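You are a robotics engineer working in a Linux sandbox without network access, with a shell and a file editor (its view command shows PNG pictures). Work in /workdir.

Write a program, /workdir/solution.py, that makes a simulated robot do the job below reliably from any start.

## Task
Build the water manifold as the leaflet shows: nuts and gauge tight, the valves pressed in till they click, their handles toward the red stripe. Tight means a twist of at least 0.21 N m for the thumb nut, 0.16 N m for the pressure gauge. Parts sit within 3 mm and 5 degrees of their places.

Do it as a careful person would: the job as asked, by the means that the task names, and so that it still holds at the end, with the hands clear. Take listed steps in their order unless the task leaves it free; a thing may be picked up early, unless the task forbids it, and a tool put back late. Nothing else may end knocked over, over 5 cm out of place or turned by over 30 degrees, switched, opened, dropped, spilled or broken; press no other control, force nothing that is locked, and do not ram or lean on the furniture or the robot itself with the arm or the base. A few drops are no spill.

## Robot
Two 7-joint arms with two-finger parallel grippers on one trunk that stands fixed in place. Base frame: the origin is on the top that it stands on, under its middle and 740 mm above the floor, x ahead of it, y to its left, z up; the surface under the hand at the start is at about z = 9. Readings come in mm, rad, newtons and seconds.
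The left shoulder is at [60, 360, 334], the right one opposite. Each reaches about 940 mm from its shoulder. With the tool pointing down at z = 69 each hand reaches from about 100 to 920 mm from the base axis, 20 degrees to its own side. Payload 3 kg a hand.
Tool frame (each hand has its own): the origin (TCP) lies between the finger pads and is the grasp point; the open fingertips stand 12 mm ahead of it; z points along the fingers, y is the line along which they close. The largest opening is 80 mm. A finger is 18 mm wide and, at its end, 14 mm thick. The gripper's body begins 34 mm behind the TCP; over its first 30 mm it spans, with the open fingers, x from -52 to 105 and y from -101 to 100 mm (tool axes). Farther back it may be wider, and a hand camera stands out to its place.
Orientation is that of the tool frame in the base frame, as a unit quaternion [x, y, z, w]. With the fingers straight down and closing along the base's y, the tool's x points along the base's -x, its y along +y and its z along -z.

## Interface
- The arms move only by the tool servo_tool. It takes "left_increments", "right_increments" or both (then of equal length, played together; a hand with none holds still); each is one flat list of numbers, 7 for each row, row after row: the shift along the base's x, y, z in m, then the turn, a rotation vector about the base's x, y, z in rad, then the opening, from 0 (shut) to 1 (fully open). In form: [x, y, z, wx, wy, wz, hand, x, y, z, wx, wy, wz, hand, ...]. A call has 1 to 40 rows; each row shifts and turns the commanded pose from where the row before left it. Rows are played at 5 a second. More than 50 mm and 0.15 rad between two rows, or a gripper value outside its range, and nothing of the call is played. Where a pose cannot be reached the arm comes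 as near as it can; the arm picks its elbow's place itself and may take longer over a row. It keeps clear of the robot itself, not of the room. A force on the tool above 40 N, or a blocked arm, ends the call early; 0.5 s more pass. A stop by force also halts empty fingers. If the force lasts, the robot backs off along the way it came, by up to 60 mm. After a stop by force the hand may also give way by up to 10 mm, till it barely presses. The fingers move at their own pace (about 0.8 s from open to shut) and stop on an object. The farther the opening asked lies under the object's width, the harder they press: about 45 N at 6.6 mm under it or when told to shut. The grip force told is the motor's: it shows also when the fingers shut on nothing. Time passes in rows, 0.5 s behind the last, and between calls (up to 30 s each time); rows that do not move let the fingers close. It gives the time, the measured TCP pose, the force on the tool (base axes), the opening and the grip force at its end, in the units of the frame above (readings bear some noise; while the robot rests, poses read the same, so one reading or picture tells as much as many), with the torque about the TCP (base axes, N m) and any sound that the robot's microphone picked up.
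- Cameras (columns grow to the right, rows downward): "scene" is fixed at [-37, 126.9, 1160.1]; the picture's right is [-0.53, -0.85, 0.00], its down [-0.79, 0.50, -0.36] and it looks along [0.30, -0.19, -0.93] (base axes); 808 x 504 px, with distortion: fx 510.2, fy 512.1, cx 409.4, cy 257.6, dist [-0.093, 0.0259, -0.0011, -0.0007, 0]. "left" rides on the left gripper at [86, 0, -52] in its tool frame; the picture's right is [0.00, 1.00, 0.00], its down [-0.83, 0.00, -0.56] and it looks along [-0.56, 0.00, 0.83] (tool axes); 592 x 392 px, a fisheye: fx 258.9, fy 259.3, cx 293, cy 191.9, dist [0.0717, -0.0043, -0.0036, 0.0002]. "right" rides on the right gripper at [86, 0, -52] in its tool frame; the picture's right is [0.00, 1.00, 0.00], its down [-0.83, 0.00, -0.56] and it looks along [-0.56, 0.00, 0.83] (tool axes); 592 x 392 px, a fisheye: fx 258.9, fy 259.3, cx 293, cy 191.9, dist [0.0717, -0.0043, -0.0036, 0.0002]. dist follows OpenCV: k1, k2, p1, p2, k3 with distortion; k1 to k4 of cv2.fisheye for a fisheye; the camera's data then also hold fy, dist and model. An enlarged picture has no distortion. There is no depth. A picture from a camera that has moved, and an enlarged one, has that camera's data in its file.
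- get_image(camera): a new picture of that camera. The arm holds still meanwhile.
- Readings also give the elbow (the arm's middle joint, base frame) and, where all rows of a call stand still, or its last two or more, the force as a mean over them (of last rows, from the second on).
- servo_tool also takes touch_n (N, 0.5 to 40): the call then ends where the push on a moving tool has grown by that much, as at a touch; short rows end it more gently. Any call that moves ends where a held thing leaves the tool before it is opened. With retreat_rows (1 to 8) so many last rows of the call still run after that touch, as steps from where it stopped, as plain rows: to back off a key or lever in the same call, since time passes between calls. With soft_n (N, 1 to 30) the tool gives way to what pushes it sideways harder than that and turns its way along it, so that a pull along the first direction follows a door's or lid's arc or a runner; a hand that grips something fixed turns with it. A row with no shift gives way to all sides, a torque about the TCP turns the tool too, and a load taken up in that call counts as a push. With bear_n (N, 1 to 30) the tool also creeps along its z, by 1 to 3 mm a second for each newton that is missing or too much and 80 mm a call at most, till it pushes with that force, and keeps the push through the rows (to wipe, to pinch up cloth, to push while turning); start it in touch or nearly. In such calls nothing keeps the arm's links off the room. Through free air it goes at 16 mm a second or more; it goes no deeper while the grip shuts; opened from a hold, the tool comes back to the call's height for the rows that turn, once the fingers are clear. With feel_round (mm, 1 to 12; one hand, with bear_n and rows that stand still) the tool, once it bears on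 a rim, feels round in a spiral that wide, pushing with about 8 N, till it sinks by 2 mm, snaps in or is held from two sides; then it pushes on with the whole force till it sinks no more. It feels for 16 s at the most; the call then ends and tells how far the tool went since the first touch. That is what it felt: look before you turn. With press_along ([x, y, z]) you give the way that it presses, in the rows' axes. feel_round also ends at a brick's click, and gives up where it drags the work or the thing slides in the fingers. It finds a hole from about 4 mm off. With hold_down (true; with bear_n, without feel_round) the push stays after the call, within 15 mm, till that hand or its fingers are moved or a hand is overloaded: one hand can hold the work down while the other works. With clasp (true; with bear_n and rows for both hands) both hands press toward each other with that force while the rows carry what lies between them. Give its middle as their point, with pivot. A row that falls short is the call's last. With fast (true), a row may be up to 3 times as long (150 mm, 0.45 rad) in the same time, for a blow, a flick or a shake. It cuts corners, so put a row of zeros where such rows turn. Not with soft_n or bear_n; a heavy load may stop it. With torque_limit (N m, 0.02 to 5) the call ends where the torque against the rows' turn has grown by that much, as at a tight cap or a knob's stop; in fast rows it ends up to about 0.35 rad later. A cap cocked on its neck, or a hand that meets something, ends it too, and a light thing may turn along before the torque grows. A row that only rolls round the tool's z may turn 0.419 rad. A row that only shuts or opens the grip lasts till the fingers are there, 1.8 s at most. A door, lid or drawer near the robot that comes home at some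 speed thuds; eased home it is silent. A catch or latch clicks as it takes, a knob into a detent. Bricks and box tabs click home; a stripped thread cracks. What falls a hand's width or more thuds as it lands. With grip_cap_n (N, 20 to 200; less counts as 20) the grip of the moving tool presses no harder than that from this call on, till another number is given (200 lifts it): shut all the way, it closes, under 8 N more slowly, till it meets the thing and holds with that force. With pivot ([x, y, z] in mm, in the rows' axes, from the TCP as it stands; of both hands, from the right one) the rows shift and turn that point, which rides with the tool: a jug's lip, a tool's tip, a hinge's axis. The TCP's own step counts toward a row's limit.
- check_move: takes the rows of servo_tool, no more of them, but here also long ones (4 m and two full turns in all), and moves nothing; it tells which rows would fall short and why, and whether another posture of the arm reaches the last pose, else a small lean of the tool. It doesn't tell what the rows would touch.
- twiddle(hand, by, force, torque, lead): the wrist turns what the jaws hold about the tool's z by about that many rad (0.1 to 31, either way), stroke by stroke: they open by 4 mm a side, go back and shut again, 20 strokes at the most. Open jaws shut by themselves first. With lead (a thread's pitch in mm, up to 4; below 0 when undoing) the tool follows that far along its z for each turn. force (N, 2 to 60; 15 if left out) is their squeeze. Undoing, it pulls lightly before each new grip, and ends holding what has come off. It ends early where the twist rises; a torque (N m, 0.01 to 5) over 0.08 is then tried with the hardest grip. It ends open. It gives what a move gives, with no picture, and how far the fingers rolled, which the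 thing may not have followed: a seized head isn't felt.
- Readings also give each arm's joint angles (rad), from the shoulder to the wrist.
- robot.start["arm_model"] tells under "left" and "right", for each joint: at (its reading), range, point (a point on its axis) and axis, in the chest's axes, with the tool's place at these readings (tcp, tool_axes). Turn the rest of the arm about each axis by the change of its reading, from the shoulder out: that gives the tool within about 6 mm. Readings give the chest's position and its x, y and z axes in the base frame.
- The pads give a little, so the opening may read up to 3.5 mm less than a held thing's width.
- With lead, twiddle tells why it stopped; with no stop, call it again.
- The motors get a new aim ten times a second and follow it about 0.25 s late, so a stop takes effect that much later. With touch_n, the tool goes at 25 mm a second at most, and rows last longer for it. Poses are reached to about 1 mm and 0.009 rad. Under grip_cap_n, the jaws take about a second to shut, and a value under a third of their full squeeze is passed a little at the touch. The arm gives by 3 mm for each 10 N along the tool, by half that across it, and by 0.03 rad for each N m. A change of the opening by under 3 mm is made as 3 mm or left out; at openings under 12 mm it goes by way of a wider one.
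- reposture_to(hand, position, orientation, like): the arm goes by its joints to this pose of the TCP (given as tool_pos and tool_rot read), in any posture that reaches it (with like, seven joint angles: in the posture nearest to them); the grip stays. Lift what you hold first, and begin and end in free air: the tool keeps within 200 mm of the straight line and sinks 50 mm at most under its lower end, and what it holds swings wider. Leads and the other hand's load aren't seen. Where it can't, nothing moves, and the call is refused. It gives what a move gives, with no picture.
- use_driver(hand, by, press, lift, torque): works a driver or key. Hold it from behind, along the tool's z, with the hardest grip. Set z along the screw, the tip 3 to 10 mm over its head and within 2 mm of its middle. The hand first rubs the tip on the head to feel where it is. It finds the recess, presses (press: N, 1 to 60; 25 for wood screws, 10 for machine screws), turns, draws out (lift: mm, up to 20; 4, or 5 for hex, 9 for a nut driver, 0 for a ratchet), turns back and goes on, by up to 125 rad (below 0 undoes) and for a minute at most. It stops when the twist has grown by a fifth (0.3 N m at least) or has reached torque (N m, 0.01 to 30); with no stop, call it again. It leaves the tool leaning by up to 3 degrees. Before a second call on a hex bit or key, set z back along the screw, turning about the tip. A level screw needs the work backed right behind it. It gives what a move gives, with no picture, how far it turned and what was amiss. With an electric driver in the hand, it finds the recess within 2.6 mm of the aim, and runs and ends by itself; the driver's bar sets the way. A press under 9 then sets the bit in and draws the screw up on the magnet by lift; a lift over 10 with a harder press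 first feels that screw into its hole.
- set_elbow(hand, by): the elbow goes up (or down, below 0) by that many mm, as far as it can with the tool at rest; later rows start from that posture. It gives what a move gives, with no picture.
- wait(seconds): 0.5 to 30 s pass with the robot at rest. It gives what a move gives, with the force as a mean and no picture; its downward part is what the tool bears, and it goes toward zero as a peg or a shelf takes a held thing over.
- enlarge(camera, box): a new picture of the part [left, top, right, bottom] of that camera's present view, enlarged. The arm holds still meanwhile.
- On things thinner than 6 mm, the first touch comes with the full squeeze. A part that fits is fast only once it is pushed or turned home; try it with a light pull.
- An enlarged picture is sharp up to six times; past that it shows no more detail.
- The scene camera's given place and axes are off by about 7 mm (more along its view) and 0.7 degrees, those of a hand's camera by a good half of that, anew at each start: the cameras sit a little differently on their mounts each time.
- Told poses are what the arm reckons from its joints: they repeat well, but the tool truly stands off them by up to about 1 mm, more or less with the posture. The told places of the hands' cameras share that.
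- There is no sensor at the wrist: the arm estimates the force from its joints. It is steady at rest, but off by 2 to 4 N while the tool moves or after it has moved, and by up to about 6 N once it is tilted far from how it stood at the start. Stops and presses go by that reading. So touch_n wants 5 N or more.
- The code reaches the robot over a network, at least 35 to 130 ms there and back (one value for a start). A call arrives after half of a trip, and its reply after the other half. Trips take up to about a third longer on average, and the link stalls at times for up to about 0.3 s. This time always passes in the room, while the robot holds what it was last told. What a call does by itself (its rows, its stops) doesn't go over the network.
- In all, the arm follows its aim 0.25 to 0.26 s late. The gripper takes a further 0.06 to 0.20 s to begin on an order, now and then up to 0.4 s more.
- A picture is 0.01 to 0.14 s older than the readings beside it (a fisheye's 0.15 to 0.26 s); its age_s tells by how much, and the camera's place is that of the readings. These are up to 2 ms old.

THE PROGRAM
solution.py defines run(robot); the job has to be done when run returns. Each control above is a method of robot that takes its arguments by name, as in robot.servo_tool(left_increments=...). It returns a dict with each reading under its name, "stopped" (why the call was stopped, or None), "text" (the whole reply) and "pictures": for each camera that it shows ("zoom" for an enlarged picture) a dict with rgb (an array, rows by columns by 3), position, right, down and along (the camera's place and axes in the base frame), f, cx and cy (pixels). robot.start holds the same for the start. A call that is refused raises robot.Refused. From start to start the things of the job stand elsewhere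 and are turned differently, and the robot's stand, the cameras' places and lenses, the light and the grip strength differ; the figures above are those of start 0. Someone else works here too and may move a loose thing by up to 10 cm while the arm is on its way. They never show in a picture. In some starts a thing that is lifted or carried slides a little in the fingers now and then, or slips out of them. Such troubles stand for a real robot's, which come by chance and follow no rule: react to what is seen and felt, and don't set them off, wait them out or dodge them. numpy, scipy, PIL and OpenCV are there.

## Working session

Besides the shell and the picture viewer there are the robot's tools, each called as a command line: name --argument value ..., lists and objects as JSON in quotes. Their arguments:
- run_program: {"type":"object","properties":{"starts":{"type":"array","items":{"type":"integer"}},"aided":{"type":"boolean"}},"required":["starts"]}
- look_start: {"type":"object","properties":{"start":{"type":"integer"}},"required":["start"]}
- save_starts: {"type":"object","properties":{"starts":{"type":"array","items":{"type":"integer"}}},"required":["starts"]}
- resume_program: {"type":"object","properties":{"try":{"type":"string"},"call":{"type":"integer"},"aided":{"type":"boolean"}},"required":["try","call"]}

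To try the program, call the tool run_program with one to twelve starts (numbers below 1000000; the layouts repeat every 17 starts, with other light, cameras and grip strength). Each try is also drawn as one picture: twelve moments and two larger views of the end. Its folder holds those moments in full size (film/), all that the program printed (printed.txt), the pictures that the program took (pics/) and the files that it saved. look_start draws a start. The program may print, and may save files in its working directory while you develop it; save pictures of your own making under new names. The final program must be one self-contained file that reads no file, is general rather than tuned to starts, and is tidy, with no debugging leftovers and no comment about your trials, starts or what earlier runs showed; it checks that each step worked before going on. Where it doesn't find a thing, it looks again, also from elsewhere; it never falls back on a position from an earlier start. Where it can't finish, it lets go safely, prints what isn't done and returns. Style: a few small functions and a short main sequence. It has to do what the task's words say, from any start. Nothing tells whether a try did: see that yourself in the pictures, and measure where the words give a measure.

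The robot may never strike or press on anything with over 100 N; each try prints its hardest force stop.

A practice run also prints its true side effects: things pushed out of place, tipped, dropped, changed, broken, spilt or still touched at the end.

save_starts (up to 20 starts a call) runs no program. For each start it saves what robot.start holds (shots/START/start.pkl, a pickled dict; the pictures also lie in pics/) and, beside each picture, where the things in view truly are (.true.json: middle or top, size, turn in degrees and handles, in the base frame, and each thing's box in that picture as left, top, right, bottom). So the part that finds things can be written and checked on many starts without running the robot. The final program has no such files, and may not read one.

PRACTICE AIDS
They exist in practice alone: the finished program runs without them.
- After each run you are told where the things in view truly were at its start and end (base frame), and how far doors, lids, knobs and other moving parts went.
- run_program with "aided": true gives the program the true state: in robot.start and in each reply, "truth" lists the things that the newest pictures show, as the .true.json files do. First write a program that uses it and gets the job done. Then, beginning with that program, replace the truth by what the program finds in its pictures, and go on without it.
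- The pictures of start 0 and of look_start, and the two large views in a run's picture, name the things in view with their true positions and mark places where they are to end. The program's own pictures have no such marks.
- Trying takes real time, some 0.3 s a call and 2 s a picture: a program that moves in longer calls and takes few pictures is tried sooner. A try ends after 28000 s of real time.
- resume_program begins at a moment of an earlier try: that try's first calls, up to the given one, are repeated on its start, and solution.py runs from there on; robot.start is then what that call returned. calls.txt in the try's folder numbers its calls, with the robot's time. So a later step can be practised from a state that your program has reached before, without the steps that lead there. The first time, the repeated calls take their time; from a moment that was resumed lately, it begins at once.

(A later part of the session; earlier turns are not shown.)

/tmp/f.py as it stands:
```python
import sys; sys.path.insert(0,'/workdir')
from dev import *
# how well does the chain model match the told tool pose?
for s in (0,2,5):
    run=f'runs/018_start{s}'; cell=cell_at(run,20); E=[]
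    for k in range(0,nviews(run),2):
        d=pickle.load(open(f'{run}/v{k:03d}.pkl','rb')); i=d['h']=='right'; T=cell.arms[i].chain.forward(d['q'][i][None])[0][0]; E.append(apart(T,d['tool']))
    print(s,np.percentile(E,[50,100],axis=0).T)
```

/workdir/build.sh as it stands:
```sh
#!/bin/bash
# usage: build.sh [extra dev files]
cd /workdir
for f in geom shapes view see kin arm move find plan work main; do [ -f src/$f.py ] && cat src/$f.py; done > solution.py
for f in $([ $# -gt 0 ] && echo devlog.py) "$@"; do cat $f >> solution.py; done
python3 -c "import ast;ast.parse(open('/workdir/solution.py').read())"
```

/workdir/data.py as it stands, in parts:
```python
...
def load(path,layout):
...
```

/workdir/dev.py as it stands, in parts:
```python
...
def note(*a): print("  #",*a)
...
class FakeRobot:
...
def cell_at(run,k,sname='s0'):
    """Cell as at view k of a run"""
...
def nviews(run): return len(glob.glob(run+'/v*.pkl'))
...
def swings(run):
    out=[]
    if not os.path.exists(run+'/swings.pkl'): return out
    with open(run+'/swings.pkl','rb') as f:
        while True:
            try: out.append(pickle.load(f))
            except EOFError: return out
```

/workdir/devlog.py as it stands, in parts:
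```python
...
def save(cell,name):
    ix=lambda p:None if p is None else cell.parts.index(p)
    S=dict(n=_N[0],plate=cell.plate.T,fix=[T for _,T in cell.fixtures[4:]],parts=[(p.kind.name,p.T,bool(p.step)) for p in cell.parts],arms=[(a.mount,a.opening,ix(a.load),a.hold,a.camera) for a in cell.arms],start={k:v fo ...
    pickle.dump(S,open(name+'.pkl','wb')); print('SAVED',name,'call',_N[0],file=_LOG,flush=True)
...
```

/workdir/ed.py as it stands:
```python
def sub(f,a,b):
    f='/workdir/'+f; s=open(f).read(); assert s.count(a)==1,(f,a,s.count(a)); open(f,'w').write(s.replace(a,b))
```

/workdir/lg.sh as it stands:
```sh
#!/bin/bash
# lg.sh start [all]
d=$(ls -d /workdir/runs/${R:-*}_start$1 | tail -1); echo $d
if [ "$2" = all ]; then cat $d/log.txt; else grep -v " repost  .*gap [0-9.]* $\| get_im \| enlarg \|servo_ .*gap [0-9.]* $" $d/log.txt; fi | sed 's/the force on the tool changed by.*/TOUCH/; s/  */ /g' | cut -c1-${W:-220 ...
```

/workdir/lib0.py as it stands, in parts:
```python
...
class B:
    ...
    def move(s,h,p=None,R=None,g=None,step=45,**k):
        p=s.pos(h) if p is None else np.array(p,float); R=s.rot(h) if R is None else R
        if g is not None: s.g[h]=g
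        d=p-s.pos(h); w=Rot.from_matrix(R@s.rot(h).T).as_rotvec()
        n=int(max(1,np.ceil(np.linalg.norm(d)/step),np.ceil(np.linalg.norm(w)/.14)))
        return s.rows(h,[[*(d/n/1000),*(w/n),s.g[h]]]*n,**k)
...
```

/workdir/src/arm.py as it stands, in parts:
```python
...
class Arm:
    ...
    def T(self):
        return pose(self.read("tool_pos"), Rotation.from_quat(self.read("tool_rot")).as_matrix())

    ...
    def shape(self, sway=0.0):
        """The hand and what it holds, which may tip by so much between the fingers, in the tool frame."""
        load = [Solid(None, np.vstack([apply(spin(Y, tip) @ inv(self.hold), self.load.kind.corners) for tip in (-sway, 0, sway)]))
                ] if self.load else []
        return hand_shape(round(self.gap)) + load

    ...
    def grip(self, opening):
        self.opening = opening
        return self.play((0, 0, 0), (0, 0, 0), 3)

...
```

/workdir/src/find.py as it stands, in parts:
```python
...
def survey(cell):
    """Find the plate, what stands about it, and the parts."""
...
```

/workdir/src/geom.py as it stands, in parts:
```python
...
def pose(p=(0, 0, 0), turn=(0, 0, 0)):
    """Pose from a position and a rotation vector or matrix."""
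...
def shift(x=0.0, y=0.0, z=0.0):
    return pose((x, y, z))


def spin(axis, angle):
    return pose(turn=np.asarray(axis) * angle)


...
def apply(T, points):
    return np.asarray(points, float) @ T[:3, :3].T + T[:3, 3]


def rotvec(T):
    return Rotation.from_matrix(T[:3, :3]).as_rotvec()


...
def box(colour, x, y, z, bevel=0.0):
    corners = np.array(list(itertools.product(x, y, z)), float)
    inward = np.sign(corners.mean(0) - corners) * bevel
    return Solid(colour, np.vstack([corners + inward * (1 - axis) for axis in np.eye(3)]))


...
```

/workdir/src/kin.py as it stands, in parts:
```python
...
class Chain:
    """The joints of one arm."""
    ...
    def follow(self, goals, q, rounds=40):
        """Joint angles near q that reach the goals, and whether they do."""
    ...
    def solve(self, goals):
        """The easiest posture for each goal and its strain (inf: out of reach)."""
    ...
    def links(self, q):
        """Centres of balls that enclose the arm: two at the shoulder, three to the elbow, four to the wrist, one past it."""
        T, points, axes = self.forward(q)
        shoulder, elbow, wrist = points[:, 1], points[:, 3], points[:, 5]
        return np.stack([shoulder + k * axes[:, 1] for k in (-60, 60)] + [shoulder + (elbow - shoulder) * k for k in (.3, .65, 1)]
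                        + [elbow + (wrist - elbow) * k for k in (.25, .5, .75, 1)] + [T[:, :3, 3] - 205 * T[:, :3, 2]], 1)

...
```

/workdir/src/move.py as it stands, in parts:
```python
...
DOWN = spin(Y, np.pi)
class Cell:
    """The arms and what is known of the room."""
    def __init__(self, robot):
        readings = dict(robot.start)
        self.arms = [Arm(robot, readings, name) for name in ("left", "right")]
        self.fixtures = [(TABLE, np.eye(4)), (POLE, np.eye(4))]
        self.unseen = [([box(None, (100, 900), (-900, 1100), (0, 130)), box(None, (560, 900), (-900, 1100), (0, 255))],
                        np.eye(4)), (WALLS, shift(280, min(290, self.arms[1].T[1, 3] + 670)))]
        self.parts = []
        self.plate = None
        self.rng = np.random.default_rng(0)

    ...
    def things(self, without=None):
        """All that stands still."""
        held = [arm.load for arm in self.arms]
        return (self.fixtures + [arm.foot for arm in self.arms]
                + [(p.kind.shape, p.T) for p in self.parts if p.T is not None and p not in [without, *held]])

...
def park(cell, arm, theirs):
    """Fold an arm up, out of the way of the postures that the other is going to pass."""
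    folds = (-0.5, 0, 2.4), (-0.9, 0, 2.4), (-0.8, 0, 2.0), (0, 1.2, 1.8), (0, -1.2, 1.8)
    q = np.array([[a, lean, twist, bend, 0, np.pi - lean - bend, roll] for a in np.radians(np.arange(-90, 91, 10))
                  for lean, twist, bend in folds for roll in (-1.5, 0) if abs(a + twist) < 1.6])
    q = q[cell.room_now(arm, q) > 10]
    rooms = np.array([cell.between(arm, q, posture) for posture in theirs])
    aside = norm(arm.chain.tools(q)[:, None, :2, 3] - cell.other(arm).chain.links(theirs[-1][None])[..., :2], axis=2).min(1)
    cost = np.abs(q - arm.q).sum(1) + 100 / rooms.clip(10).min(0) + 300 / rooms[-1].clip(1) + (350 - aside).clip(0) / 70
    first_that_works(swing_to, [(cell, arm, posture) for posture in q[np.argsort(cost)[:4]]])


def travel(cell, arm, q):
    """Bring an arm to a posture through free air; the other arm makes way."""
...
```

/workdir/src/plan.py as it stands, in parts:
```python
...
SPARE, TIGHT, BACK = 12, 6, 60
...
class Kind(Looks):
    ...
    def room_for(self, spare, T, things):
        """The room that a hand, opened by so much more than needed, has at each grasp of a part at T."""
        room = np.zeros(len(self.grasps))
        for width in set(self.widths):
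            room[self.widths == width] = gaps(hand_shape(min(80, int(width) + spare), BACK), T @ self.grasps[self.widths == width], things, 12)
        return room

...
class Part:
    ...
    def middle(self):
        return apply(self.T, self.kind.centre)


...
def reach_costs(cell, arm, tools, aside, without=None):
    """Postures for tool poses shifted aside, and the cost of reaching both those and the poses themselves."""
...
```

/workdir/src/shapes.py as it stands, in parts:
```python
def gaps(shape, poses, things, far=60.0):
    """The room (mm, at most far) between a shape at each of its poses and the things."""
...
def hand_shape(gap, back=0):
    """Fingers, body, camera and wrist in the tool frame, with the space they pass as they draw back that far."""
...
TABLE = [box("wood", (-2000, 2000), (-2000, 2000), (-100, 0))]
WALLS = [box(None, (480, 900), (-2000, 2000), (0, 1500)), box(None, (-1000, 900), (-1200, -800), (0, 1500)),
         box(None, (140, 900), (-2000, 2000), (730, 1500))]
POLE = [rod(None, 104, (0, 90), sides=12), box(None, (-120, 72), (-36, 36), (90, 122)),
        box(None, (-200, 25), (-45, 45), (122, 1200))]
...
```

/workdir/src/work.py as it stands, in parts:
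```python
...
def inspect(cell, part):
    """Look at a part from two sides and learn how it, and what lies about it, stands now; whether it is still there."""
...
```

```bash
cd /workdir && export OMP_NUM_THREADS=1 OPENBLAS_NUM_THREADS=1; cat > a_.py <<'E'
from dev import *
for run in sorted(glob.glob('runs/02[6-7]_start*')):
    S=pickle.load(open(run+'/s0.pkl','rb')); print(run[5:],int(run[14:])%17,np.round(S['start']['pictures']['scene']['position']),S['plate'][:2,3].round())
run='runs/027_start62'; S=pickle.load(open(run+'/s0.pkl','rb')); cell=Cell(FakeRobot(S['start']))
for d in swings(run):
    if 568<=d['n']<=572: print(d['n'],d['q1'],d.get('q2'), cell.arms[1].chain.links(d['q0'][None])[0][4:].round().tolist())
E
python3 a_.py; cat src/find.py
```

```text
026_start35 1 [-396. 1787.  819.] [339. 310.]
026_start36 2 [ 38. 948. 369.] [290. -40.]
026_start37 3 [ -72.   42. 1132.] [291.  60.]
026_start39 5 [-421. -877.  419.] [ 339. -189.]
026_start41 7 [-388. 1533.  822.] [340.  10.]
026_start42 8 [  43. -784.  927.] [341. -91.]
026_start43 9 [-1258.  1969.   714.] [340. 310.]
026_start44 10 [ -79. 1158.  583.] [341. 210.]
026_start45 11 [ -43. 1298.  606.] [340. 310.]
026_start46 12 [  40. 1326.  527.] [340. 311.]
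026_start47 13 [ -40.  -53. 1119.] [290. 111.]
026_start50 16 [-805. 1631.  567.] [340. 210.]
027_start51 0 [ -42.  -20. 1182.] [340. -90.]
027_start52 1 [  71. 1262.  410.] [340. 310.]
027_start55 4 [  18.  100. 1139.] [341.  11.]
027_start57 6 [-183. 1390.  475.] [340. 109.]
027_start59 8 [ -19.  118. 1147.] [340. -90.]
027_start60 9 [-573. 1756.  892.] [340. 310.]
027_start62 11 [-171. 1256.  587.] [340. 310.]
027_start63 12 [-135. 1280.  462.] [340. 310.]
027_start64 13 [  -8.   81. 1144.] [290. 110.]
027_start65 14 [ 126. -143. 1198.] [340. -90.]
027_start66 15 [-93. -10. 887.] [340. -90.]
027_start67 16 [-160. 1506.  632.] [340. 210.]
568 [ 0.38 -0.27  0.46  2.08  0.19  1.62 -0.01] [ 0.39 -0.28  0.46  2.08  0.18  1.62 -0.01] [[223.0, -287.0, 607.0], [297.0, -253.0, 552.0], [370.0, -219.0, 496.0], [444.0, -185.0, 441.0], [518.0, -151.0, 385.0], [591.0, -117.0, 351.0]]
569 [ 0.12 -0.89  0.25  1.4   0.09  1.51  0.24] None [[32.0, -332.0, 658.0], [99.0, -260.0, 654.0], [166.0, -188.0, 649.0], [232.0, -116.0, 645.0], [299.0, -44.0, 641.0], [357.0, 16.0, 612.0]]
571 [ 0.17 -0.8   0.    2.    0.    1.94  0.  ] [ 0.17 -0.8   0.    2.    0.    1.94 -0.  ] [[-53.0, -376.0, 640.0], [-41.0, -344.0, 732.0], [-30.0, -313.0, 825.0], [-18.0, -281.0, 917.0], [-7.0, -249.0, 1009.0], [29.0, -208.0, 1078.0]]
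572 [-0.79  0.06  0.45  2.26 -0.26  0.85 -0.78] [-0.75  0.05  0.41  2.26 -0.26  0.85 -0.78] [[46.0, -283.0, 651.0], [63.0, -379.0, 640.0], [80.0, -475.0, 628.0], [97.0, -571.0, 617.0], [114.0, -667.0, 605.0], [129.0, -753.0, 603.0]]


# ---------------------------------------------------------------- finding things


def mask_known(views, things):
    """Let the pictures speak only of what the things do not explain."""
    for view in views:
        view.maps = colour_maps(view) * ~covered(view, things + view.robot)


def rest_poses(kind, places):
    """The ways a part can lie with its main piece over each of the places."""
    poses = []
    for up in kind.ups:
        tilt = pose(turn=Rotation.align_vectors([Z], [up])[0].as_matrix())
        middle, lowest = apply(tilt, kind.heart), apply(tilt, kind.corners)[:, 2].min()
        poses += [spin(Z, k * np.pi / 12) @ shift(-middle[0], -middle[1], -lowest) @ tilt for k in range(24)]
    return (np.array([pose(place) for place in places])[:, None] @ poses).reshape(-1, 4, 4)


def best_poses(looks, views, poses, slack):
    """The three best matches that differ, from the given beginnings."""
    return looks.distinct(views, looks.climb(views, looks.distinct(views, poses, 14), slack), 3)


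def grid(middle, reach, step):
    xs, ys = (np.arange(-r, r + 1, step) for r in reach)
    return np.stack(np.broadcast_arrays(xs[:, None], ys, 0), -1) + np.multiply(middle, (1, 1, 0))


def find_fixture(looks, views, middle, reach):
    """The pose of something large that stands about square to the robot."""
    poses = np.array([pose(place, Z * angle) for place in grid(middle, reach, 20).reshape(-1, 3)
                      for angle in np.radians(np.arange(-30, 31, 10))])
    T = best_poses(looks, views, poses, LEVEL)[0]
    return T if looks.share(views, T) > 0.2 else None


def likely_places(colour, views, middle, reach):
    """Places about which the pictures show most of a colour; pale things may have brass on them."""
    points, layers = grid(middle, reach, 4), [COLOURS.index(c) for c in (colour, "brass" if colour == "pale" else colour)]
    votes = np.zeros(points.shape[:2])
    for height in (14, 32, 60):
        total, weight = np.zeros((2, *points.shape[:2]))
        for view in views:
            pixels = view.project(points + Z * height)
            value = view.sample(view.maps[..., layers].max(2), pixels) * view.inside(pixels)
            nearness = (300 / norm(points - view.T[:3, 3], axis=2)) ** 4
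            total, weight = total + value * nearness, weight + (value != 0) * nearness
        shown = ndimage.gaussian_filter(np.maximum(total / (weight + 0.03), 0), 3.3)
        votes = np.maximum(votes, shown - 0.7 * ndimage.gaussian_filter(shown, 10) - height / 1000)
    peaks = (votes == ndimage.maximum_filter(votes, 7)) & (votes > 0.08)
    return points[peaks][np.argsort(-votes[peaks])]


def search(kind, views, others, places, *known):
    """The pose of the part of a kind that matches best about one of the places, or None."""
    def judged(T, slack):
        near = sorted(views, key=lambda view: -kind.match([view], T[None])[0][0])[:3]
        T, quality = kind.fit(near, T, others, slack, (5, 3, 2))
        unlikely = 0.2 * (slack is FREE) + max(0, abs(gaps(kind.shape, T, others)[0]) - 3) / 25
        return kind.share(views, T) + quality - unlikely, T

    floors = [(solids[:1], T) for solids, T in others if solids is TABLE or solids is BLOCK or solids is PLATE]
    places = places * [1, 1, 0] + 300 * Z
    places[:, 2] -= first_hit(floors, places, np.tile(-Z, (len(places), 1)))[0]
    poses = best_poses(kind, views, np.array([*rest_poses(kind, places), *known]), LEVEL)
    found = [judged(T, LEVEL) for T in poses]
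    if max(score for score, _ in found) < 1.3:
        turns = [pose(turn=R) @ pose(-kind.heart) for R in Rotation.random(500, random_state=2).as_matrix()]
        middles = np.array([pose(apply(poses[0], kind.heart) * [1, 1, 0] + Z * height) for height in (20, 35, 50, 75)])
        found += [judged(T, FREE) for T in best_poses(kind, views, (middles[:, None] @ turns).reshape(-1, 4, 4), FREE)]
    score, T = max(found, key=lambda pair: pair[0])
    note("search", kind.name, apply(T, kind.centre), T[2, :3], "score %.2f" % score, err(None, kind, T))
    return T if score > 0.68 else None


def find_plate(cell):
    looks = Looks(PLATE, 14)
    for arm, place in zip([*cell.arms, cell.arms[0]], [(340, 40, 0), (340, -200, 0), (340, 300, 0)]):
        view = cell.look(go_look(cell, [arm], place, 420, (0.1,)))
        mask_known([view], cell.fixtures)
        if (T := find_fixture(looks, [view], (330, 30, 0), (140, 440))) is not None:
            cell.plate = Part(Looks(PLATE, 6), looks.fit([view], T, [], LEVEL, (10, 6, 4))[0])
            cell.fixtures += [(PLATE, cell.plate.T), (WALLS, cell.plate.T)]
            cell.unseen.pop()
            return
    raise Trouble("the mounting plate is not to be seen")


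def calibrate(cell, arm):
    """Learn from pictures of the plate how the hand's camera sits on its mount, and where the plate is."""
    plate, views = cell.plate, []
    for y, distance, lean in ((0, 330, 0.0), (-70, 240, 0.45), (70, 250, 0.5), (-30, 260, 0.25)):
        def unlike_before(tools, ways):
            return 8 * (1 - ways[:, 2]) + sum(2 * np.maximum(0, tools[:, :3, 0] @ view.tool[:3, 0])
                                              + 2 * ways @ unit(view.T[:3, 3] - plate.T[:3, 3]) for view in views)

        with contextlib.suppress(Trouble):
            go_look(cell, [arm], apply(plate.T, (0, y, 30)), distance, (lean, lean + 0.3, lean + 0.55), unlike_before)
            views.append(cell.look(arm, apply(plate.T, list(itertools.product((-92, 92), (-150, 150), (18, 60))))))
    if len(views) < 2:
        raise Trouble(f"the {arm.name} camera cannot be brought to the plate")

    def state(x):
        return pose(x[:3] / 3, x[3:6] / 1500), plate.kind.moved(plate.T, LEVEL @ x[6:])

    def misfits(x):
        mount, T = state(x)
        return np.concatenate([misfit(view, found, T, view.told @ mount) for view, found in zip(views, edges)])

    x = np.zeros(12)
    for reach in (20, 14, 10, 7, 7, 4, 4, 2, 1.2):
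        edges = [find_edges(view, PLATE, state(x)[1], view.robot, reach, 3) for view in views]
        x = robust_fit(misfits, x, np.concatenate([found[3] for found in edges]), reach)
        for view in views:
            view.T = view.told @ state(x)[0]
    note("calib", arm.name, len(views), x[:3] / 3, np.degrees(x[3:6] / 1500), state(x)[1][:3, 3], np.median(np.abs(misfits(x))))
    if np.median(np.abs(misfits(x))) > 0.7:
        raise Trouble(f"the pictures of the {arm.name} camera do not fit the plate")
    arm.mount, plate.T[:] = state(x)


def overview(cell, offset=(0, 0)):
    """Pictures of the whole bench."""
    views = []
    for x, y in ((-110, -450), (170, -450), (170, -150), (-110, -150), (-110, 150), (170, 150), (170, 450), (-110, 450)):
        with contextlib.suppress(Trouble):
            place = apply(cell.plate.T, (x + offset[0], y + offset[1], 0))
            views.append(cell.look(go_look(cell, cell.arms, place, 380, (0.0, 0.3, 0.55), lambda _, ways: 18 * (1 - ways[:, 2]))))
    return views


def find_parts(cell, views, middle, reach):
    """Seek the parts whose place is not known."""
    mask_known(views, cell.things())
    for part in cell.parts:
        if part.T is None and len(places := likely_places(part.kind.colour, views, middle, reach)[:24]):
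            part.T = search(part.kind, views, cell.things(), places)
            for view in views if part.T is not None else []:
                view.maps *= ~covered(view, [(part.kind.shape, part.T)])


def survey(cell):
    """Find the plate, what stands about it, and the parts."""
    persist(cell, find_plate)
    for arm in cell.arms:
        persist(cell, calibrate, arm)
    views = overview(cell)
    mask_known(views, cell.things())
    for shape, step, place, reach in ((BLOCK, 14, (60, -340, 0), (80, 80)), (LEAFLET, 24, (260, 0, 0), (100, 160))):
        looks = Looks(shape, step)
        if (T := find_fixture(looks, views, apply(cell.plate.T, place), reach)) is None:
            raise Trouble("the parts' block or the leaflet is not to be seen")
        cell.fixtures.append((shape, looks.fit(views, T, cell.things(), LEVEL, (10, 5, 3))[0]))
        note("fixture", (inv(cell.plate.T) @ cell.fixtures[-1][1])[:3, 3], np.degrees(rotvec(cell.fixtures[-1][1])))
    cell.unseen.clear()
    cell.parts = [Part(kinds()[name]) for name, count in COUNTS.items() for _ in range(count)]
    find_parts(cell, views, apply(cell.plate.T, (40, 0, 0)), (340, 720))


COUNTS = {"red bar": 1, "blue bar": 1, "red valve": 3, "blue valve": 3, "strap": 2, "gauge": 1, "nut": 2}
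```

```bash
cd /workdir && R=027 W=170 ./lg.sh 59 all | sed -n '/SAVED s1[0-2]/,$p' | grep -v "get_im\|enlarg\|# search\|# hold\|# aim\|# END" | sed -n '1,400p' | awk '/SAVED s12/{f=1} f' | head -90; grep "search red valve" runs/027_start59/log.txt | tail -2; grep SAVED runs/027_start59/log.txt | tail -3
```

```text
SAVED s12 call 735
736 1699s/2009 R repost [ 312.5 -268.3 498. ] F [ 0. 0.8 -0.9] gap 27.0 
737 1702s/2011 L repost [472.9 -58.1 225.9] F [-1.4 -1.3 -0.8] gap 30.4 
738 1704s/2012 L repost [ 226.4 -384.8 142.8] F [-1.2 0.7 -0.4] gap 30.4 
741 1706s/2014 R repost [ 312.7 -267.8 497.4] F [ 0. 0.5 -0.9] gap 27.0 
742 1708s/2015 L repost [ 233.7 -398. 142.7] F [-1.9 -1.1 -1.9] gap 30.4 
745 1713s/2022 R servo_ d=[0. 0. 0.] [ 312.5 -267.9 497.4] F [-0.1 0.5 -0.8] gap 79.4 
746 1715s/2023 L repost [ 137.9 -164.5 133.7] F [-0.5 -2.2 -2.4] gap 30.4 
747 1717s/2024 L repost [142.8 -76.7 204.1] F [-0.3 -1.9 -2. ] gap 30.4 
748 1718s/2025 L repost [259.7 15.1 397.4] F [-1.2 -1.5 -1. ] gap 30.4 
749 1721s/2027 R repost [ 520.8 -255.7 362.3] F [-0.1 0.6 -0.4] gap 79.4 
REFUSED right reposture_to was refused: it found no way there; nothing moved
750 1722s/2028 R servo_ d=[0. 0. 0.] [ 520.7 -255.6 362.4] F [-0.3 0.7 -0.2] gap 79.4 
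751 1724s/2029 R servo_ d=[0. 0. 0.] [ 520.7 -255.6 362.3] F [-0.2 0.7 -0.3] gap 79.4 
752 1725s/2030 R servo_ d=[0. 0. 0.] [ 520.8 -255.6 362.3] F [-0.2 0.7 -0.3] gap 79.4 
753 1726s/2030 R servo_ d=[0. 0. 0.] [ 520.7 -255.6 362.3] F [-0.1 0.8 -0.3] gap 79.4 
754 1727s/2031 R servo_ d=[0. 0. 0.] [ 520.8 -255.6 362.3] F [-0.1 0.8 -0.4] gap 79.4 
755 1728s/2032 R servo_ d=[0. 0. 0.] [ 520.7 -255.6 362.3] F [-0.3 0.7 -0.3] gap 79.4 
756 1731s/2033 R repost [ 203.2 -434.7 60.3] F [-1.1 0.7 -2.2] gap 79.4 
 # pick red valve right 79 [ 5.66 5.66 33.4 ] [-0.71 -0.71 0. ] [-0.7 0.07 -0.71]
 # last look [ 0.05 -0.28 0.13] [ 0. -0. -0.8] q 0.79 ERR [-0.7 -0.1 0.4] tilt 90/91
759 1734s/2037 R servo_ {'touch_n': 8} d=[-28.29 1.95 -28.21] [ 176.1 -433.2 32.8] F [-1.6 0.9 -2.3] gap 79.4 
760 1735s/2037 R servo_ {'touch_n': 8} d=[-14.93 2.28 -14.76] [ 169.6 -432.3 26.4] F [-1.9 0.7 -1.6] gap 79.4 
761 1738s/2039 R servo_ {'touch_n': 15} d=[33.9 -2.2 34. ] [ 204. -434.7 60.4] F [-1.8 1.4 -2.7] gap 79.4 
 # TROUBLE the red valve was not where the fingers went
762 1740s/2041 R repost [ 277. -650.9 400. ] F [-0.4 0.5 -2.3] gap 79.4 
763 1742s/2042 R repost [ 306.3 -360.1 622.8] F [-0.6 0.7 -0.8] gap 79.4 
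764 1745s/2044 L repost [ 362.5 -185.9 211.3] F [ 0.3 -0.6 -1.7] gap 30.4 
765 1746s/2046 L repost [ 236.2 -401.6 142. ] F [-1.9 -0.3 -0.7] gap 30.4 
768 1749s/2048 R repost [ 302.5 -317.2 622.3] F [-0.9 0.7 -1.2] gap 79.4 
769 1750s/2048 L repost [ 234.5 -399. 142.3] F [-1.8 -1.3 -0.3] gap 30.4 
 # drag red valve right [ 161.62 -430.96 12.24] [ 68.94 -57.85 0. ]
772 1763s/2067 R servo_ d=[0. 0. 0.] [ 302.5 -317.6 622.2] F [-0.9 0.8 -1.1] gap 0.0 
773 1766s/2069 L repost [ 322.1 -193.2 320.3] F [-2.3 -1.5 -1.1] gap 30.4 
774 1768s/2070 L repost [259.1 15.5 398.2] F [ 0.2 -1. 0.6] gap 30.4 
775 1770s/2072 R repost [ 396.4 -688.9 521.5] F [0. 1.5 0.9] gap 0.0 
REFUSED right reposture_to was refused: it found no way there; nothing moved
 # drag red valve right [ 161.62 -430.96 12.24] [ -31.26 -177.27 0. ]
776 1772s/2073 R servo_ d=[0. 0. 0.] [ 396.4 -688.8 521.7] F [-0.2 1.5 0.7] gap 0.0 
777 1776s/2076 R repost [ 459. -559.9 261.8] F [ 0.4 0.2 -0.1] gap 0.0 
REFUSED right reposture_to was refused: it found no way there; nothing moved
 # drag red valve right [ 161.62 -430.96 12.24] [ 15.63 -88.63 0. ]
778 1777s/2077 R servo_ d=[0. 0. 0.] [ 459.1 -559.9 261.8] F [0.5 0.2 0. ] gap 0.0 
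 # drag red valve right [ 161.62 -430.96 12.24] [ 30.64 -25.71 0. ]
779 1778s/2077 R servo_ d=[0. 0. 0.] [ 459. -559.9 261.8] F [0.5 0.2 0. ] gap 0.0 
 # drag red valve right [ 161.62 -430.96 12.24] [ 45. -77.94 0. ]
780 1780s/2078 R servo_ d=[0. 0. 0.] [ 459. -560. 261.8] F [ 0.5 0.3 -0.2] gap 0.0 
 # drag red valve right [ 161.62 -430.96 12.24] [ 6.95 -39.39 0. ]
781 1781s/2079 R servo_ d=[0. 0. 0.] [ 459. -560. 261.8] F [ 0.4 0.2 -0.1] gap 0.0 
 # drag red valve right [ 161.62 -430.96 12.24] [ 20. -34.64 0. ]
782 1782s/2079 R servo_ d=[0. 0. 0.] [ 459.1 -559.9 261.8] F [ 0.5 0.1 -0.1] gap 0.0 
 # drag red valve right [ 161.62 -430.96 12.24] [-15.63 -88.63 0. ]
783 1783s/2080 R servo_ d=[0. 0. 0.] [ 459.1 -559.9 261.8] F [ 0.5 0.2 -0.2] gap 0.0 
 # drag red valve right [ 161.62 -430.96 12.24] [ -6.95 -39.39 0. ]
784 1784s/2081 R servo_ d=[0. 0. 0.] [ 459.1 -559.9 261.8] F [ 0.4 0.3 -0.1] gap 0.0 
 # drag red valve right [ 161.62 -430.96 12.24] [ 37.59 -13.68 0. ]
785 1786s/2081 R servo_ d=[0. 0. 0.] [ 459. -559.9 261.8] F [ 0.4 0.1 -0.1] gap 0.0 
 # drag red valve right [ 161.62 -430.96 12.24] [ 84.57 -30.78 0. ]
786 1787s/2082 R servo_ d=[0. 0. 0.] [ 459.1 -559.9 261.8] F [0.3 0.1 0. ] gap 0.0 
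 # drag red valve right [ 161.62 -430.96 12.24] [90. 0. 0.]
787 1788s/2083 R servo_ d=[0. 0. 0.] [ 459.1 -559.9 261.8] F [0.4 0.2 0. ] gap 0.0 
 # drag red valve right [ 161.62 -430.96 12.24] [37.59 13.68 0. ]
788 1789s/2083 R servo_ d=[0. 0. 0.] [ 459.1 -559.9 261.8] F [ 0.4 0.1 -0.1] gap 0.0 
 # drag red valve right [ 161.62 -430.96 12.24] [40. 0. 0.]
789 1790s/2084 R servo_ d=[0. 0. 0.] [ 459.1 -559.9 261.8] F [ 0.3 0.2 -0.1] gap 0.0 
 # drag red valve right [ 161.62 -430.96 12.24] [84.57 30.78 0. ]
790 1791s/2085 R servo_ d=[0. 0. 0.] [ 459. -560. 261.8] F [ 0.5 0.1 -0.1] gap 0.0 
 # TROUBLE no way was found
791 1794s/2087 R repost [ 401.3 -157.3 409.2] F [-0.2 0.3 -1.9] gap 0.0 
792 1795s/2088 R repost [ 377.6 -169.8 477.4] F [ 0.1 0.3 -1.5] gap 0.0 
793 1796s/2089 R repost [ 291.8 -276.1 623. ] F [-0.6 1.2 -1.2] gap 0.0 
794 1799s/2091 L repost [ 215.2 -239. 270.1] F [-0.7 0.5 -0.9] gap 30.4 
795 1800s/2092 L repost [ 225.7 -383.1 141.5] F [-2.4 1. 0. ] gap 30.4 
798 1803s/2095 L repost [ 233.4 -395.8 142.5] F [-2.8 -1.3 -0.7] gap 30.4 
801 1808s/2102 R servo_ d=[0. 0. 0.] [ 292.1 -275.8 622.7] F [-0.3 1.3 -1.3] gap 79.4 
802 1811s/2104 L repost [299.2 -96.4 308.1] F [-1.4 -1.7 -1.7] gap 30.4 
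803 1813s/2105 L repost [259.4 15.2 397.5] F [-0.7 -0.9 -1.8] gap 30.4 
804 1815s/2107 R repost [ 250.6 -396.8 474.1] F [-1.2 0.9 -1.5] gap 79.4 
805 1818s/2109 R repost [ 554.6 -534.6 320.5] F [-0.6 1. 0.8] gap 79.4 
806 1820s/2111 R repost [ 178.5 -432.4 78.1] F [-1.7 0.7 -1.5] gap 79.4 
 # pick red valve right 79 [ 8.07 7.73 33.4 ] [-0.26 -0.97 0. ] [-0.26 0.03 -0.97]
 # last look [ 0.11 -0.49 0.07] [ 0. -0. -0.21] q 0.83 ERR [-0.4 -0.3 0.3] tilt 90/91
809 1822s/2113 R servo_ {'touch_n': 8} d=[ -9.91 0.41 -38.63] [ 179. -432.6 75.1] F [-1.4 0.9 -1.5] gap 79.4 
810 1823s/2114 R servo_ {'touch_n': 8} d=[-15.14 1.15 -55.06] [ 179. -432.5 75.2] F [-1.3 0.8 -1.6] gap 79.4 
811 1824s/2115 R servo_ {'touch_n': 15} d=[-0.1 0.1 2.8] [ 178.3 -431.9 76.7] F [-1.2 1.1 -1.9] gap 79.4 
 # TROUBLE the red valve was not where the fingers went
812 1827s/2117 R repost [ 571.7 -316.7 330.3] F [0.3 0.3 0.3] gap 79.4 
813 1829s/2119 R repost [ 379.9 -338.1 426.3] F [-1.2 0.4 0.5] gap 79.4 
814 1831s/2120 R repost [ 291.8 -275.8 622.4] F [-0.3 0.4 -1. ] gap 79.4 
815 1833s/2122 L repost [ 399. -137.8 283.7] F [-1.2 -0.7 0.1] gap 30.4 
  # search red valve [ 161.47 -430.86   12.21] [-0.  1. -0.] score 1.64 ERR [-0.5  0.1  0.2] tilt 90/91
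  # search red valve [ 161.74 -430.91   12.24] [0. 1. 0.] score 1.61 ERR [-0.3  0.1  0.2] tilt 90/91
SAVED s10 call 560
SAVED s11 call 613
SAVED s12 call 735
```

```bash
cd /workdir && export OMP_NUM_THREADS=1 OPENBLAS_NUM_THREADS=1; cp -r src bak/src_h; cat > e_.py <<'E'
from ed import sub
sub('src/shapes.py','''         box(None, (140, 900), (-2000, 2000), (730, 1500))]''','''         box(None, (140, 900), (-2000, 2000), (730, 1500)), box(None, (-1000, 900), (-2000, 2000), (940, 1500))]''')
sub('src/move.py','''self.fixtures = [(TABLE, np.eye(4)), (POLE, np.eye(4))]''','''self.fixtures = [(TABLE, np.eye(4)), (POLE, np.eye(4))]''')
sub('src/move.py','''(0, 1.2, 1.8), (0, -1.2, 1.8)''','''(-0.35, 1.2, 1.8), (-0.35, -1.2, 1.8)''')
sub('src/kin.py','''for k in (-60, 60)]''','''for k in (-75, 75)]''')
E
python3 e_.py; cat > a_.py <<'E'
from dev import *
run='runs/027_start59'
k=nviews(run)-1
cell=cell_at(run,k)
part=min((p for p in cell.parts if p.kind.name=='red valve'),key=lambda p:norm(p.middle-(162,-431,12)))
print(part.T)
kind=part.kind
Chain.barred=lambda self,q: np.zeros(q.shape[:-1],bool)
narrow=kind.room_for(TIGHT,part.T,cell.things(part)); ks=np.flatnonzero(narrow>1)
print(len(ks))
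for arm in cell.arms:
    tools=part.T@kind.grasps[ks]
    q,c=reach_costs(cell,arm,tools,tools@shift(z=-BACK),part)
    q2,_=arm.chain.follow(tools,q,16)
    foot=np.array([gaps(hand_shape(int(kind.widths[k])+TIGHT,BACK),T,[cell.arms[1].foot])[0] for k,T in zip(ks,tools)])
    for i in np.argsort(c):
        if c[i]<np.inf and foot[i]>25: print(arm.name[0],kind.widths[ks[i]],tools[i][:3,2],'c %.1f foot %.0f'%(c[i],foot[i]),q[i],'fold %.2f %.2f'%(q[i][3]+.2*abs(np.sin(q[i][2])),q2[i][3]+.2*abs(np.sin(q2[i][2]))))
E
python3 a_.py | head -70
```

```text
[[   1.      0.     -0.1   159.27]
 [  -0.1     0.     -1.   -396.98]
 [   0.      1.      0.     12.22]
 [   0.      0.      0.      1.  ]]
17
r 67 [-0.7   0.07 -0.71] c 2.2 foot 27 [-0.45  0.11  0.11  2.9  -0.23  0.91 -0.02] fold 2.93 2.97
```

```bash
cd /workdir && export OMP_NUM_THREADS=1 OPENBLAS_NUM_THREADS=1; cat >> a_.py <<'E'
print('--')
for arm in cell.arms:
    tools=part.T@kind.grasps[ks]
    q,c=reach_costs(cell,arm,tools,tools@shift(z=-BACK),part)
    qa,ca=arm.chain.solve(tools@shift(z=-BACK)); qb,cb=arm.chain.solve(tools)
    for i in range(len(ks)):
        if arm.name=='right' or cb[i]<np.inf: print(arm.name[0],kind.widths[ks[i]],tools[i][:3,3],tools[i][:3,2],'narrow %.0f c %.1f ca %.1f cb %.1f foot %.0f'%(narrow[ks[i]],c[i],ca[i],cb[i],foot[i]))
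print([ (p.kind.name,p.middle.round()) for p in cell.parts if p.T is not None and norm(p.middle-part.middle)<250])
print(cell.fixtures[4][1][:3,3])
E
python3 a_.py | sed -n '/--/,$p'
```

```text
--
l 67 [ 161.98 -430.8    16.24] [-0. -0. -1.] narrow 1 c inf ca 1.6 cb 4.0 foot 1
l 67 [ 161.98 -430.8    20.24] [-0. -0. -1.] narrow 2 c inf ca 1.6 cb 3.6 foot 2
r 67 [ 157.03 -430.32   16.11] [-0.26  0.02 -0.97] narrow 2 c 7.9 ca 8.5 cb 5.4 foot 10
r 67 [ 158.07 -430.42   19.97] [-0.26  0.02 -0.97] narrow 6 c 8.2 ca 8.8 cb 5.6 foot 12
r 67 [ 161.63 -430.77   17.9 ] [-0.7   0.07 -0.71] narrow 3 c 2.4 ca 1.3 cb 1.7 foot 21
r 35 [ 160.55 -445.33   19.18] [ 0.05  0.5  -0.87] narrow 4 c inf ca inf cb 8.0 foot 6
r 35 [ 160.39 -446.98   17.91] [ 0.07  0.7  -0.71] narrow 3 c 2.4 ca 1.5 cb 1.8 foot 10
r 35 [ 160.55 -445.33   19.18] [ 0.05  0.5  -0.87] narrow 4 c inf ca inf cb 7.6 foot 6
r 35 [ 161.76 -433.05   17.9 ] [ 0.07  0.7  -0.71] narrow 3 c 2.8 ca 1.9 cb 2.2 foot 6
r 67 [ 154.01 -430.02   19.17] [-0.5   0.05 -0.87] narrow 1 c inf ca inf cb 8.5 foot 15
r 67 [ 151.06 -429.73   16.11] [-0.26  0.02 -0.97] narrow 2 c 8.0 ca 8.4 cb 5.4 foot 5
r 67 [ 152.09 -429.83   19.97] [-0.26  0.02 -0.97] narrow 6 c 8.2 ca 8.7 cb 5.5 foot 6
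r 67 [ 155.66 -430.18   17.9 ] [-0.7   0.07 -0.71] narrow 3 c 2.6 ca 1.5 cb 1.9 foot 15
r 67 [ 163.01 -430.9    16.11] [-0.26  0.02 -0.97] narrow 2 c 7.9 ca 8.5 cb 5.4 foot 16
r 67 [ 164.04 -431.     19.97] [-0.26  0.02 -0.97] narrow 6 c 8.2 ca 8.8 cb 5.6 foot 17
r 67 [ 161.98 -430.8    16.24] [-0. -0. -1.] narrow 1 c inf ca inf cb 5.1 foot 1
r 67 [ 161.98 -430.8    20.24] [-0. -0. -1.] narrow 2 c inf ca inf cb 5.6 foot 2
r 67 [ 165.96 -431.19   19.17] [-0.5   0.05 -0.87] narrow 3 c inf ca inf cb 9.2 foot 3
r 67 [ 167.61 -431.35   17.9 ] [-0.7   0.07 -0.71] narrow 3 c 2.2 ca 1.1 cb 1.6 foot 27
[('red valve', array([ 162., -431.,   12.]))]
[ 403.42 -426.55   -0.2 ]
```

```bash
cd /workdir && cat > t9.py <<'E'

def run(robot):
    cell = Cell(robot); cell.start = robot.start
    survey(cell); save(cell,'s0')
    part=min((p for p in cell.parts if p.kind.name=='red valve' and p.T is not None),key=lambda p:norm(p.middle-(162,-431,12)))
    inspect(cell,part); kind=part.kind
    Chain.barred=lambda self,q: np.zeros(q.shape[:-1],bool)
    narrow=kind.room_for(TIGHT,part.T,cell.things(part)); ks=np.flatnonzero(narrow>1)
    arm=cell.arms[1]
    tools=part.T@kind.grasps[ks]
    q,c=reach_costs(cell,arm,tools,tools@shift(z=-BACK),part)
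    def check(arm,goal,n=12):
        step, turn = (goal - arm.T)[:3, 3], rotvec(goal @ inv(arm.T))
        row=[*(step/1000/n),*(turn/n),min(arm.opening/80,1)]
        r=robot.check_move(**{arm.name+'_increments':[float(v) for v in row]*n})
        note('CHECK',{k:v for k,v in r.items() if k not in('pictures','truth')})
    for i in np.argsort(c):
        if c[i]<np.inf:
            note('OPTION',kind.widths[ks[i]],tools[i][:3,3],tools[i][:3,2],q[i])
            try:
                arm.grip(kind.widths[ks[i]]+TIGHT); travel(cell,arm,q[i]); check(arm,tools[i])
            except Trouble as t: note('T',t)
    top = apply(part.T, kind.heart) * [1, 1, 0] + Z * apply(part.T, kind.corners)[:, 2].max()
    tools = np.array([pose(top) @ spin(Z, yaw) @ pose(turn=lean) @ DOWN @ shift(z=-12) for yaw in np.radians(np.arange(0, 360, 30))
                      for lean in np.array([0 * X, X, -X, Y, -Y, 2 * Y, -2 * Y]) * 0.3])
    clear=gaps(hand_shape(0,BACK),tools,cell.things(part))
    for arm in cell.arms:
        q,c=reach_costs(cell, arm, tools, shift(z=BACK) @ tools, part)
        c[clear<3]=np.inf
        for i in np.argsort(c)[:9]:
            if c[i]<np.inf:
                note('DRAG',arm.name,'%.1f clear %.0f'%(c[i],clear[i]),tools[i][:3,2],tools[i][:3,1],q[i])
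                try:
                    arm.grip(0); travel(cell,arm,q[i]); check(arm,tools[i])
                except Trouble as t: note('T',t)
E
./build.sh t9.py && echo built
```

```text
built
```

run_program --starts '[8]' --aided true

```text
start 8: the program ran to its end; ended at 201 s after 120 calls; force stops 0; side effects: none; picture: runs/028_start8/film.png
truly, at the start (base frame, mm): hot water manifold middle [553.0, 267.0, 23.0], turned -8.0 degrees; cold water manifold middle [383.0, 165.0, 23.0], turned 3.0 degrees; clamp strap middle [211.0, 329.0, 9.0], turned -56.0 degrees; clamp strap middle [466.0, 397.0, 9.0], turned 100.0 degrees; hot outlet valve middle [503.0, -253.0, 12.0], turned -13.0 degrees; hot outlet valve middle [234.0, -316.0, 12.0], turned 52.0 degrees; cold outlet valve middle [235.0, -608.0, 12.0], turned 156.0 degrees; cold outlet valve middle [618.0, -502.0, 12.0], turned 67.0 degrees; cold outlet valve middle [119.0, -174.0, 12.0], turned -87.0 degrees; thumb nut middle [404.0, -422.0, 30.0], turned -100.0 degrees; thumb nut middle [469.0, -403.0, 30.0], turned -109.0 degrees; pressure gauge middle [157.0, -132.0, 21.0], turned -34.0 degrees; manifold leaflet middle [661.0, -108.0, 133.0], turned -79.0 degrees
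truly, at the end (base frame, mm): hot water manifold middle [553.0, 267.0, 23.0], turned -8.0 degrees; cold water manifold middle [383.0, 165.0, 23.0], turned 3.0 degrees; clamp strap middle [211.0, 329.0, 9.0], turned -56.0 degrees; clamp strap middle [466.0, 397.0, 9.0], turned 100.0 degrees; hot outlet valve middle [503.0, -253.0, 12.0], turned -13.0 degrees; hot outlet valve middle [162.0, -431.0, 12.0], turned -96.0 degrees; hot outlet valve middle [234.0, -316.0, 12.0], turned 52.0 degrees; cold outlet valve middle [235.0, -608.0, 12.0], turned 156.0 degrees; cold outlet valve middle [618.0, -502.0, 12.0], turned 67.0 degrees; cold outlet valve middle [119.0, -174.0, 12.0], turned -87.0 degrees; thumb nut middle [404.0, -422.0, 30.0], turned -100.0 degrees; thumb nut middle [469.0, -403.0, 30.0], turned -109.0 degrees; pressure gauge middle [157.0, -132.0, 21.0], turned -34.0 degrees; manifold leaflet middle [661.0, -108.0, 133.0], turned -79.0 degrees
```

```bash
cd /workdir && R=028 W=420 ./lg.sh 8 | sed -n '/OPTION/,$p' | cut -c1-400 | head -70
```

```text
 # OPTION 67 [ 167.88 -431.04 17.83] [-0.7 0.07 -0.71] [-0.45 0.11 0.12 2.9 -0.22 0.91 -0.02]
 # CHECK {'stopped': None, 'text': "right hand would fall short: row 12 (row 12: the arm would meet the robot's body; short by 4.0 mm and 0.0 rad; no clear posture reaches the last pose from here; it does with the tool turned by [-0.105, 0.192, 0.122] rad about the base axes)", 'right hand would fall short': "row 12 (row 12: the arm would meet the robot's body; short by 4.0 mm and 0.0 rad; no clea
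 # OPTION 67 [ 161.92 -430.44 17.83] [-0.7 0.07 -0.71] [-0.47 0.1 0.12 2.92 -0.23 0.91 -0.02]
 # CHECK {'stopped': None, 'text': "right hand would fall short: row 11, 12 (row 11: the arm would meet the robot's body; short by 5.0 mm and 0.0 rad; no clear posture reaches the last pose from here; it does with the tool turned by [-0.105, 0.192, 0.122] rad about the base axes)", 'right hand would fall short': "row 11, 12 (row 11: the arm would meet the robot's body; short by 5.0 mm and 0.0 rad;
 # OPTION 35 [ 160.62 -446.65 17.84] [ 0.07 0.7 -0.71] [ 0.45 0.89 -1.31 2.87 1.15 1.52 -0.48]
 # CHECK {'stopped': None, 'text': 'every row is in reach', 'every row is in reach': ''}
 # OPTION 67 [ 155.95 -429.83 17.83] [-0.7 0.07 -0.71] [-0.48 0.09 0.13 2.94 -0.24 0.9 -0.02]
 # CHECK {'stopped': None, 'text': "right hand would fall short: row 9, 10, 11, 12 (row 9: the arm would meet the robot's body; short by 5.0 mm and 0.0 rad; no clear posture reaches the last pose from here; it does with the tool turned by [0.035, 0.262, 0.0] rad about the base axes)", 'right hand would fall short': "row 9, 10, 11, 12 (row 9: the arm would meet the robot's body; short by 5.0 mm and
 # OPTION 35 [ 162.03 -432.72 17.83] [ 0.07 0.7 -0.71] [ 0.52 0.92 -1.32 2.9 1.19 1.56 -0.48]
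 # CHECK {'stopped': None, 'text': "right hand would fall short: row 9, 10, 11, 12 (row 9: the arm would meet the robot's body; short by 3.0 mm and 0.0 rad; no clear posture reaches the last pose from here; it does with the tool turned by [0.017, 0.192, 0.192] rad about the base axes)", 'right hand would fall short': "row 9, 10, 11, 12 (row 9: the arm would meet the robot's body; short by 3.0 mm a
 # OPTION 67 [ 157.32 -429.97 16.03] [-0.26 0.03 -0.97] [-0.9 0.24 0.66 2.87 2.63 -0.38 0.36]
REFUSED right reposture_to was refused: it found no way there; nothing moved
 # T reposture_to was refused: it found no way there; nothing moved
 # OPTION 67 [ 163.29 -430.58 16.04] [-0.26 0.03 -0.97] [-0.9 0.25 0.65 2.85 2.63 -0.4 0.36]
REFUSED right reposture_to was refused: it found no way there; nothing moved
 # T reposture_to was refused: it found no way there; nothing moved
 # OPTION 67 [ 151.35 -429.37 16.03] [-0.26 0.03 -0.97] [-0.91 0.23 0.66 2.89 2.63 -0.37 0.36]
REFUSED right reposture_to was refused: it found no way there; nothing moved
 # T reposture_to was refused: it found no way there; nothing moved
 # OPTION 67 [ 158.35 -430.08 19.9 ] [-0.26 0.03 -0.97] [-0.97 0.24 0.72 2.87 2.63 -0.4 0.36]
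REFUSED right reposture_to was refused: it found no way there; nothing moved
 # T reposture_to was refused: it found no way there; nothing moved
 # OPTION 67 [ 164.32 -430.68 19.9 ] [-0.26 0.03 -0.97] [-0.96 0.25 0.72 2.85 2.63 -0.41 0.36]
 # CHECK {'stopped': None, 'text': "right hand would fall short: row 2, 3, 4, 5, 6, 7, 8, 9, 10, 11, 12 (row 2: the arm would meet the robot's body; short by 5.0 mm and 0.0 rad; no clear posture reaches the last pose from here; it does with the tool turned by [0.035, 0.262, 0.0] rad about the base axes)", 'right hand would fall short': "row 2, 3, 4, 5, 6, 7, 8, 9, 10, 11, 12 (row 2: the arm would 
 # OPTION 67 [ 152.38 -429.47 19.89] [-0.26 0.03 -0.97] [-0.98 0.23 0.73 2.89 2.63 -0.39 0.36]
REFUSED right reposture_to was refused: it found no way there; nothing moved
 # T reposture_to was refused: it found no way there; nothing moved
 # DRAG right 9.1 clear 8 [-0.26 -0.15 -0.96] [-0.83 -0.48 0.3 ] [-0.34 0.09 0.32 2.96 2.66 -0.4 1.5 ]
REFUSED right reposture_to was refused: it found no way there; nothing moved
 # T reposture_to was refused: it found no way there; nothing moved
 # DRAG right 9.4 clear 9 [-0. 0.3 -0.96] [-0. -0.96 -0.3 ] [-0.37 0.14 -0.81 2.94 -2.62 -0.44 -1.69]
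REFUSED right reposture_to was refused: it found no way there; nothing moved
 # T reposture_to was refused: it found no way there; nothing moved
 # DRAG right 9.5 clear 18 [-0.3 0. -0.96] [-0. -1. 0.] [-1.13 0.18 0.9 2.9 2.67 -0.47 0.24]
REFUSED right reposture_to was refused: it found no way there; nothing moved
 # T reposture_to was refused: it found no way there; nothing moved
 # DRAG right 9.7 clear 17 [-0.15 0.26 -0.96] [-0.87 -0.5 0. ] [ 0.05 0.22 -0.99 2.89 -2.68 -0.48 -0.36]
REFUSED right reposture_to was refused: it found no way there; nothing moved
 # T reposture_to was refused: it found no way there; nothing moved
 # DRAG right 9.8 clear 21 [-0.26 0.15 -0.96] [-0.5 -0.87 0. ] [ 0.47 0.32 -1.23 2.88 -2.66 -0.5 -0.73]
REFUSED right reposture_to was refused: it found no way there; nothing moved
 # T reposture_to was refused: it found no way there; nothing moved
```

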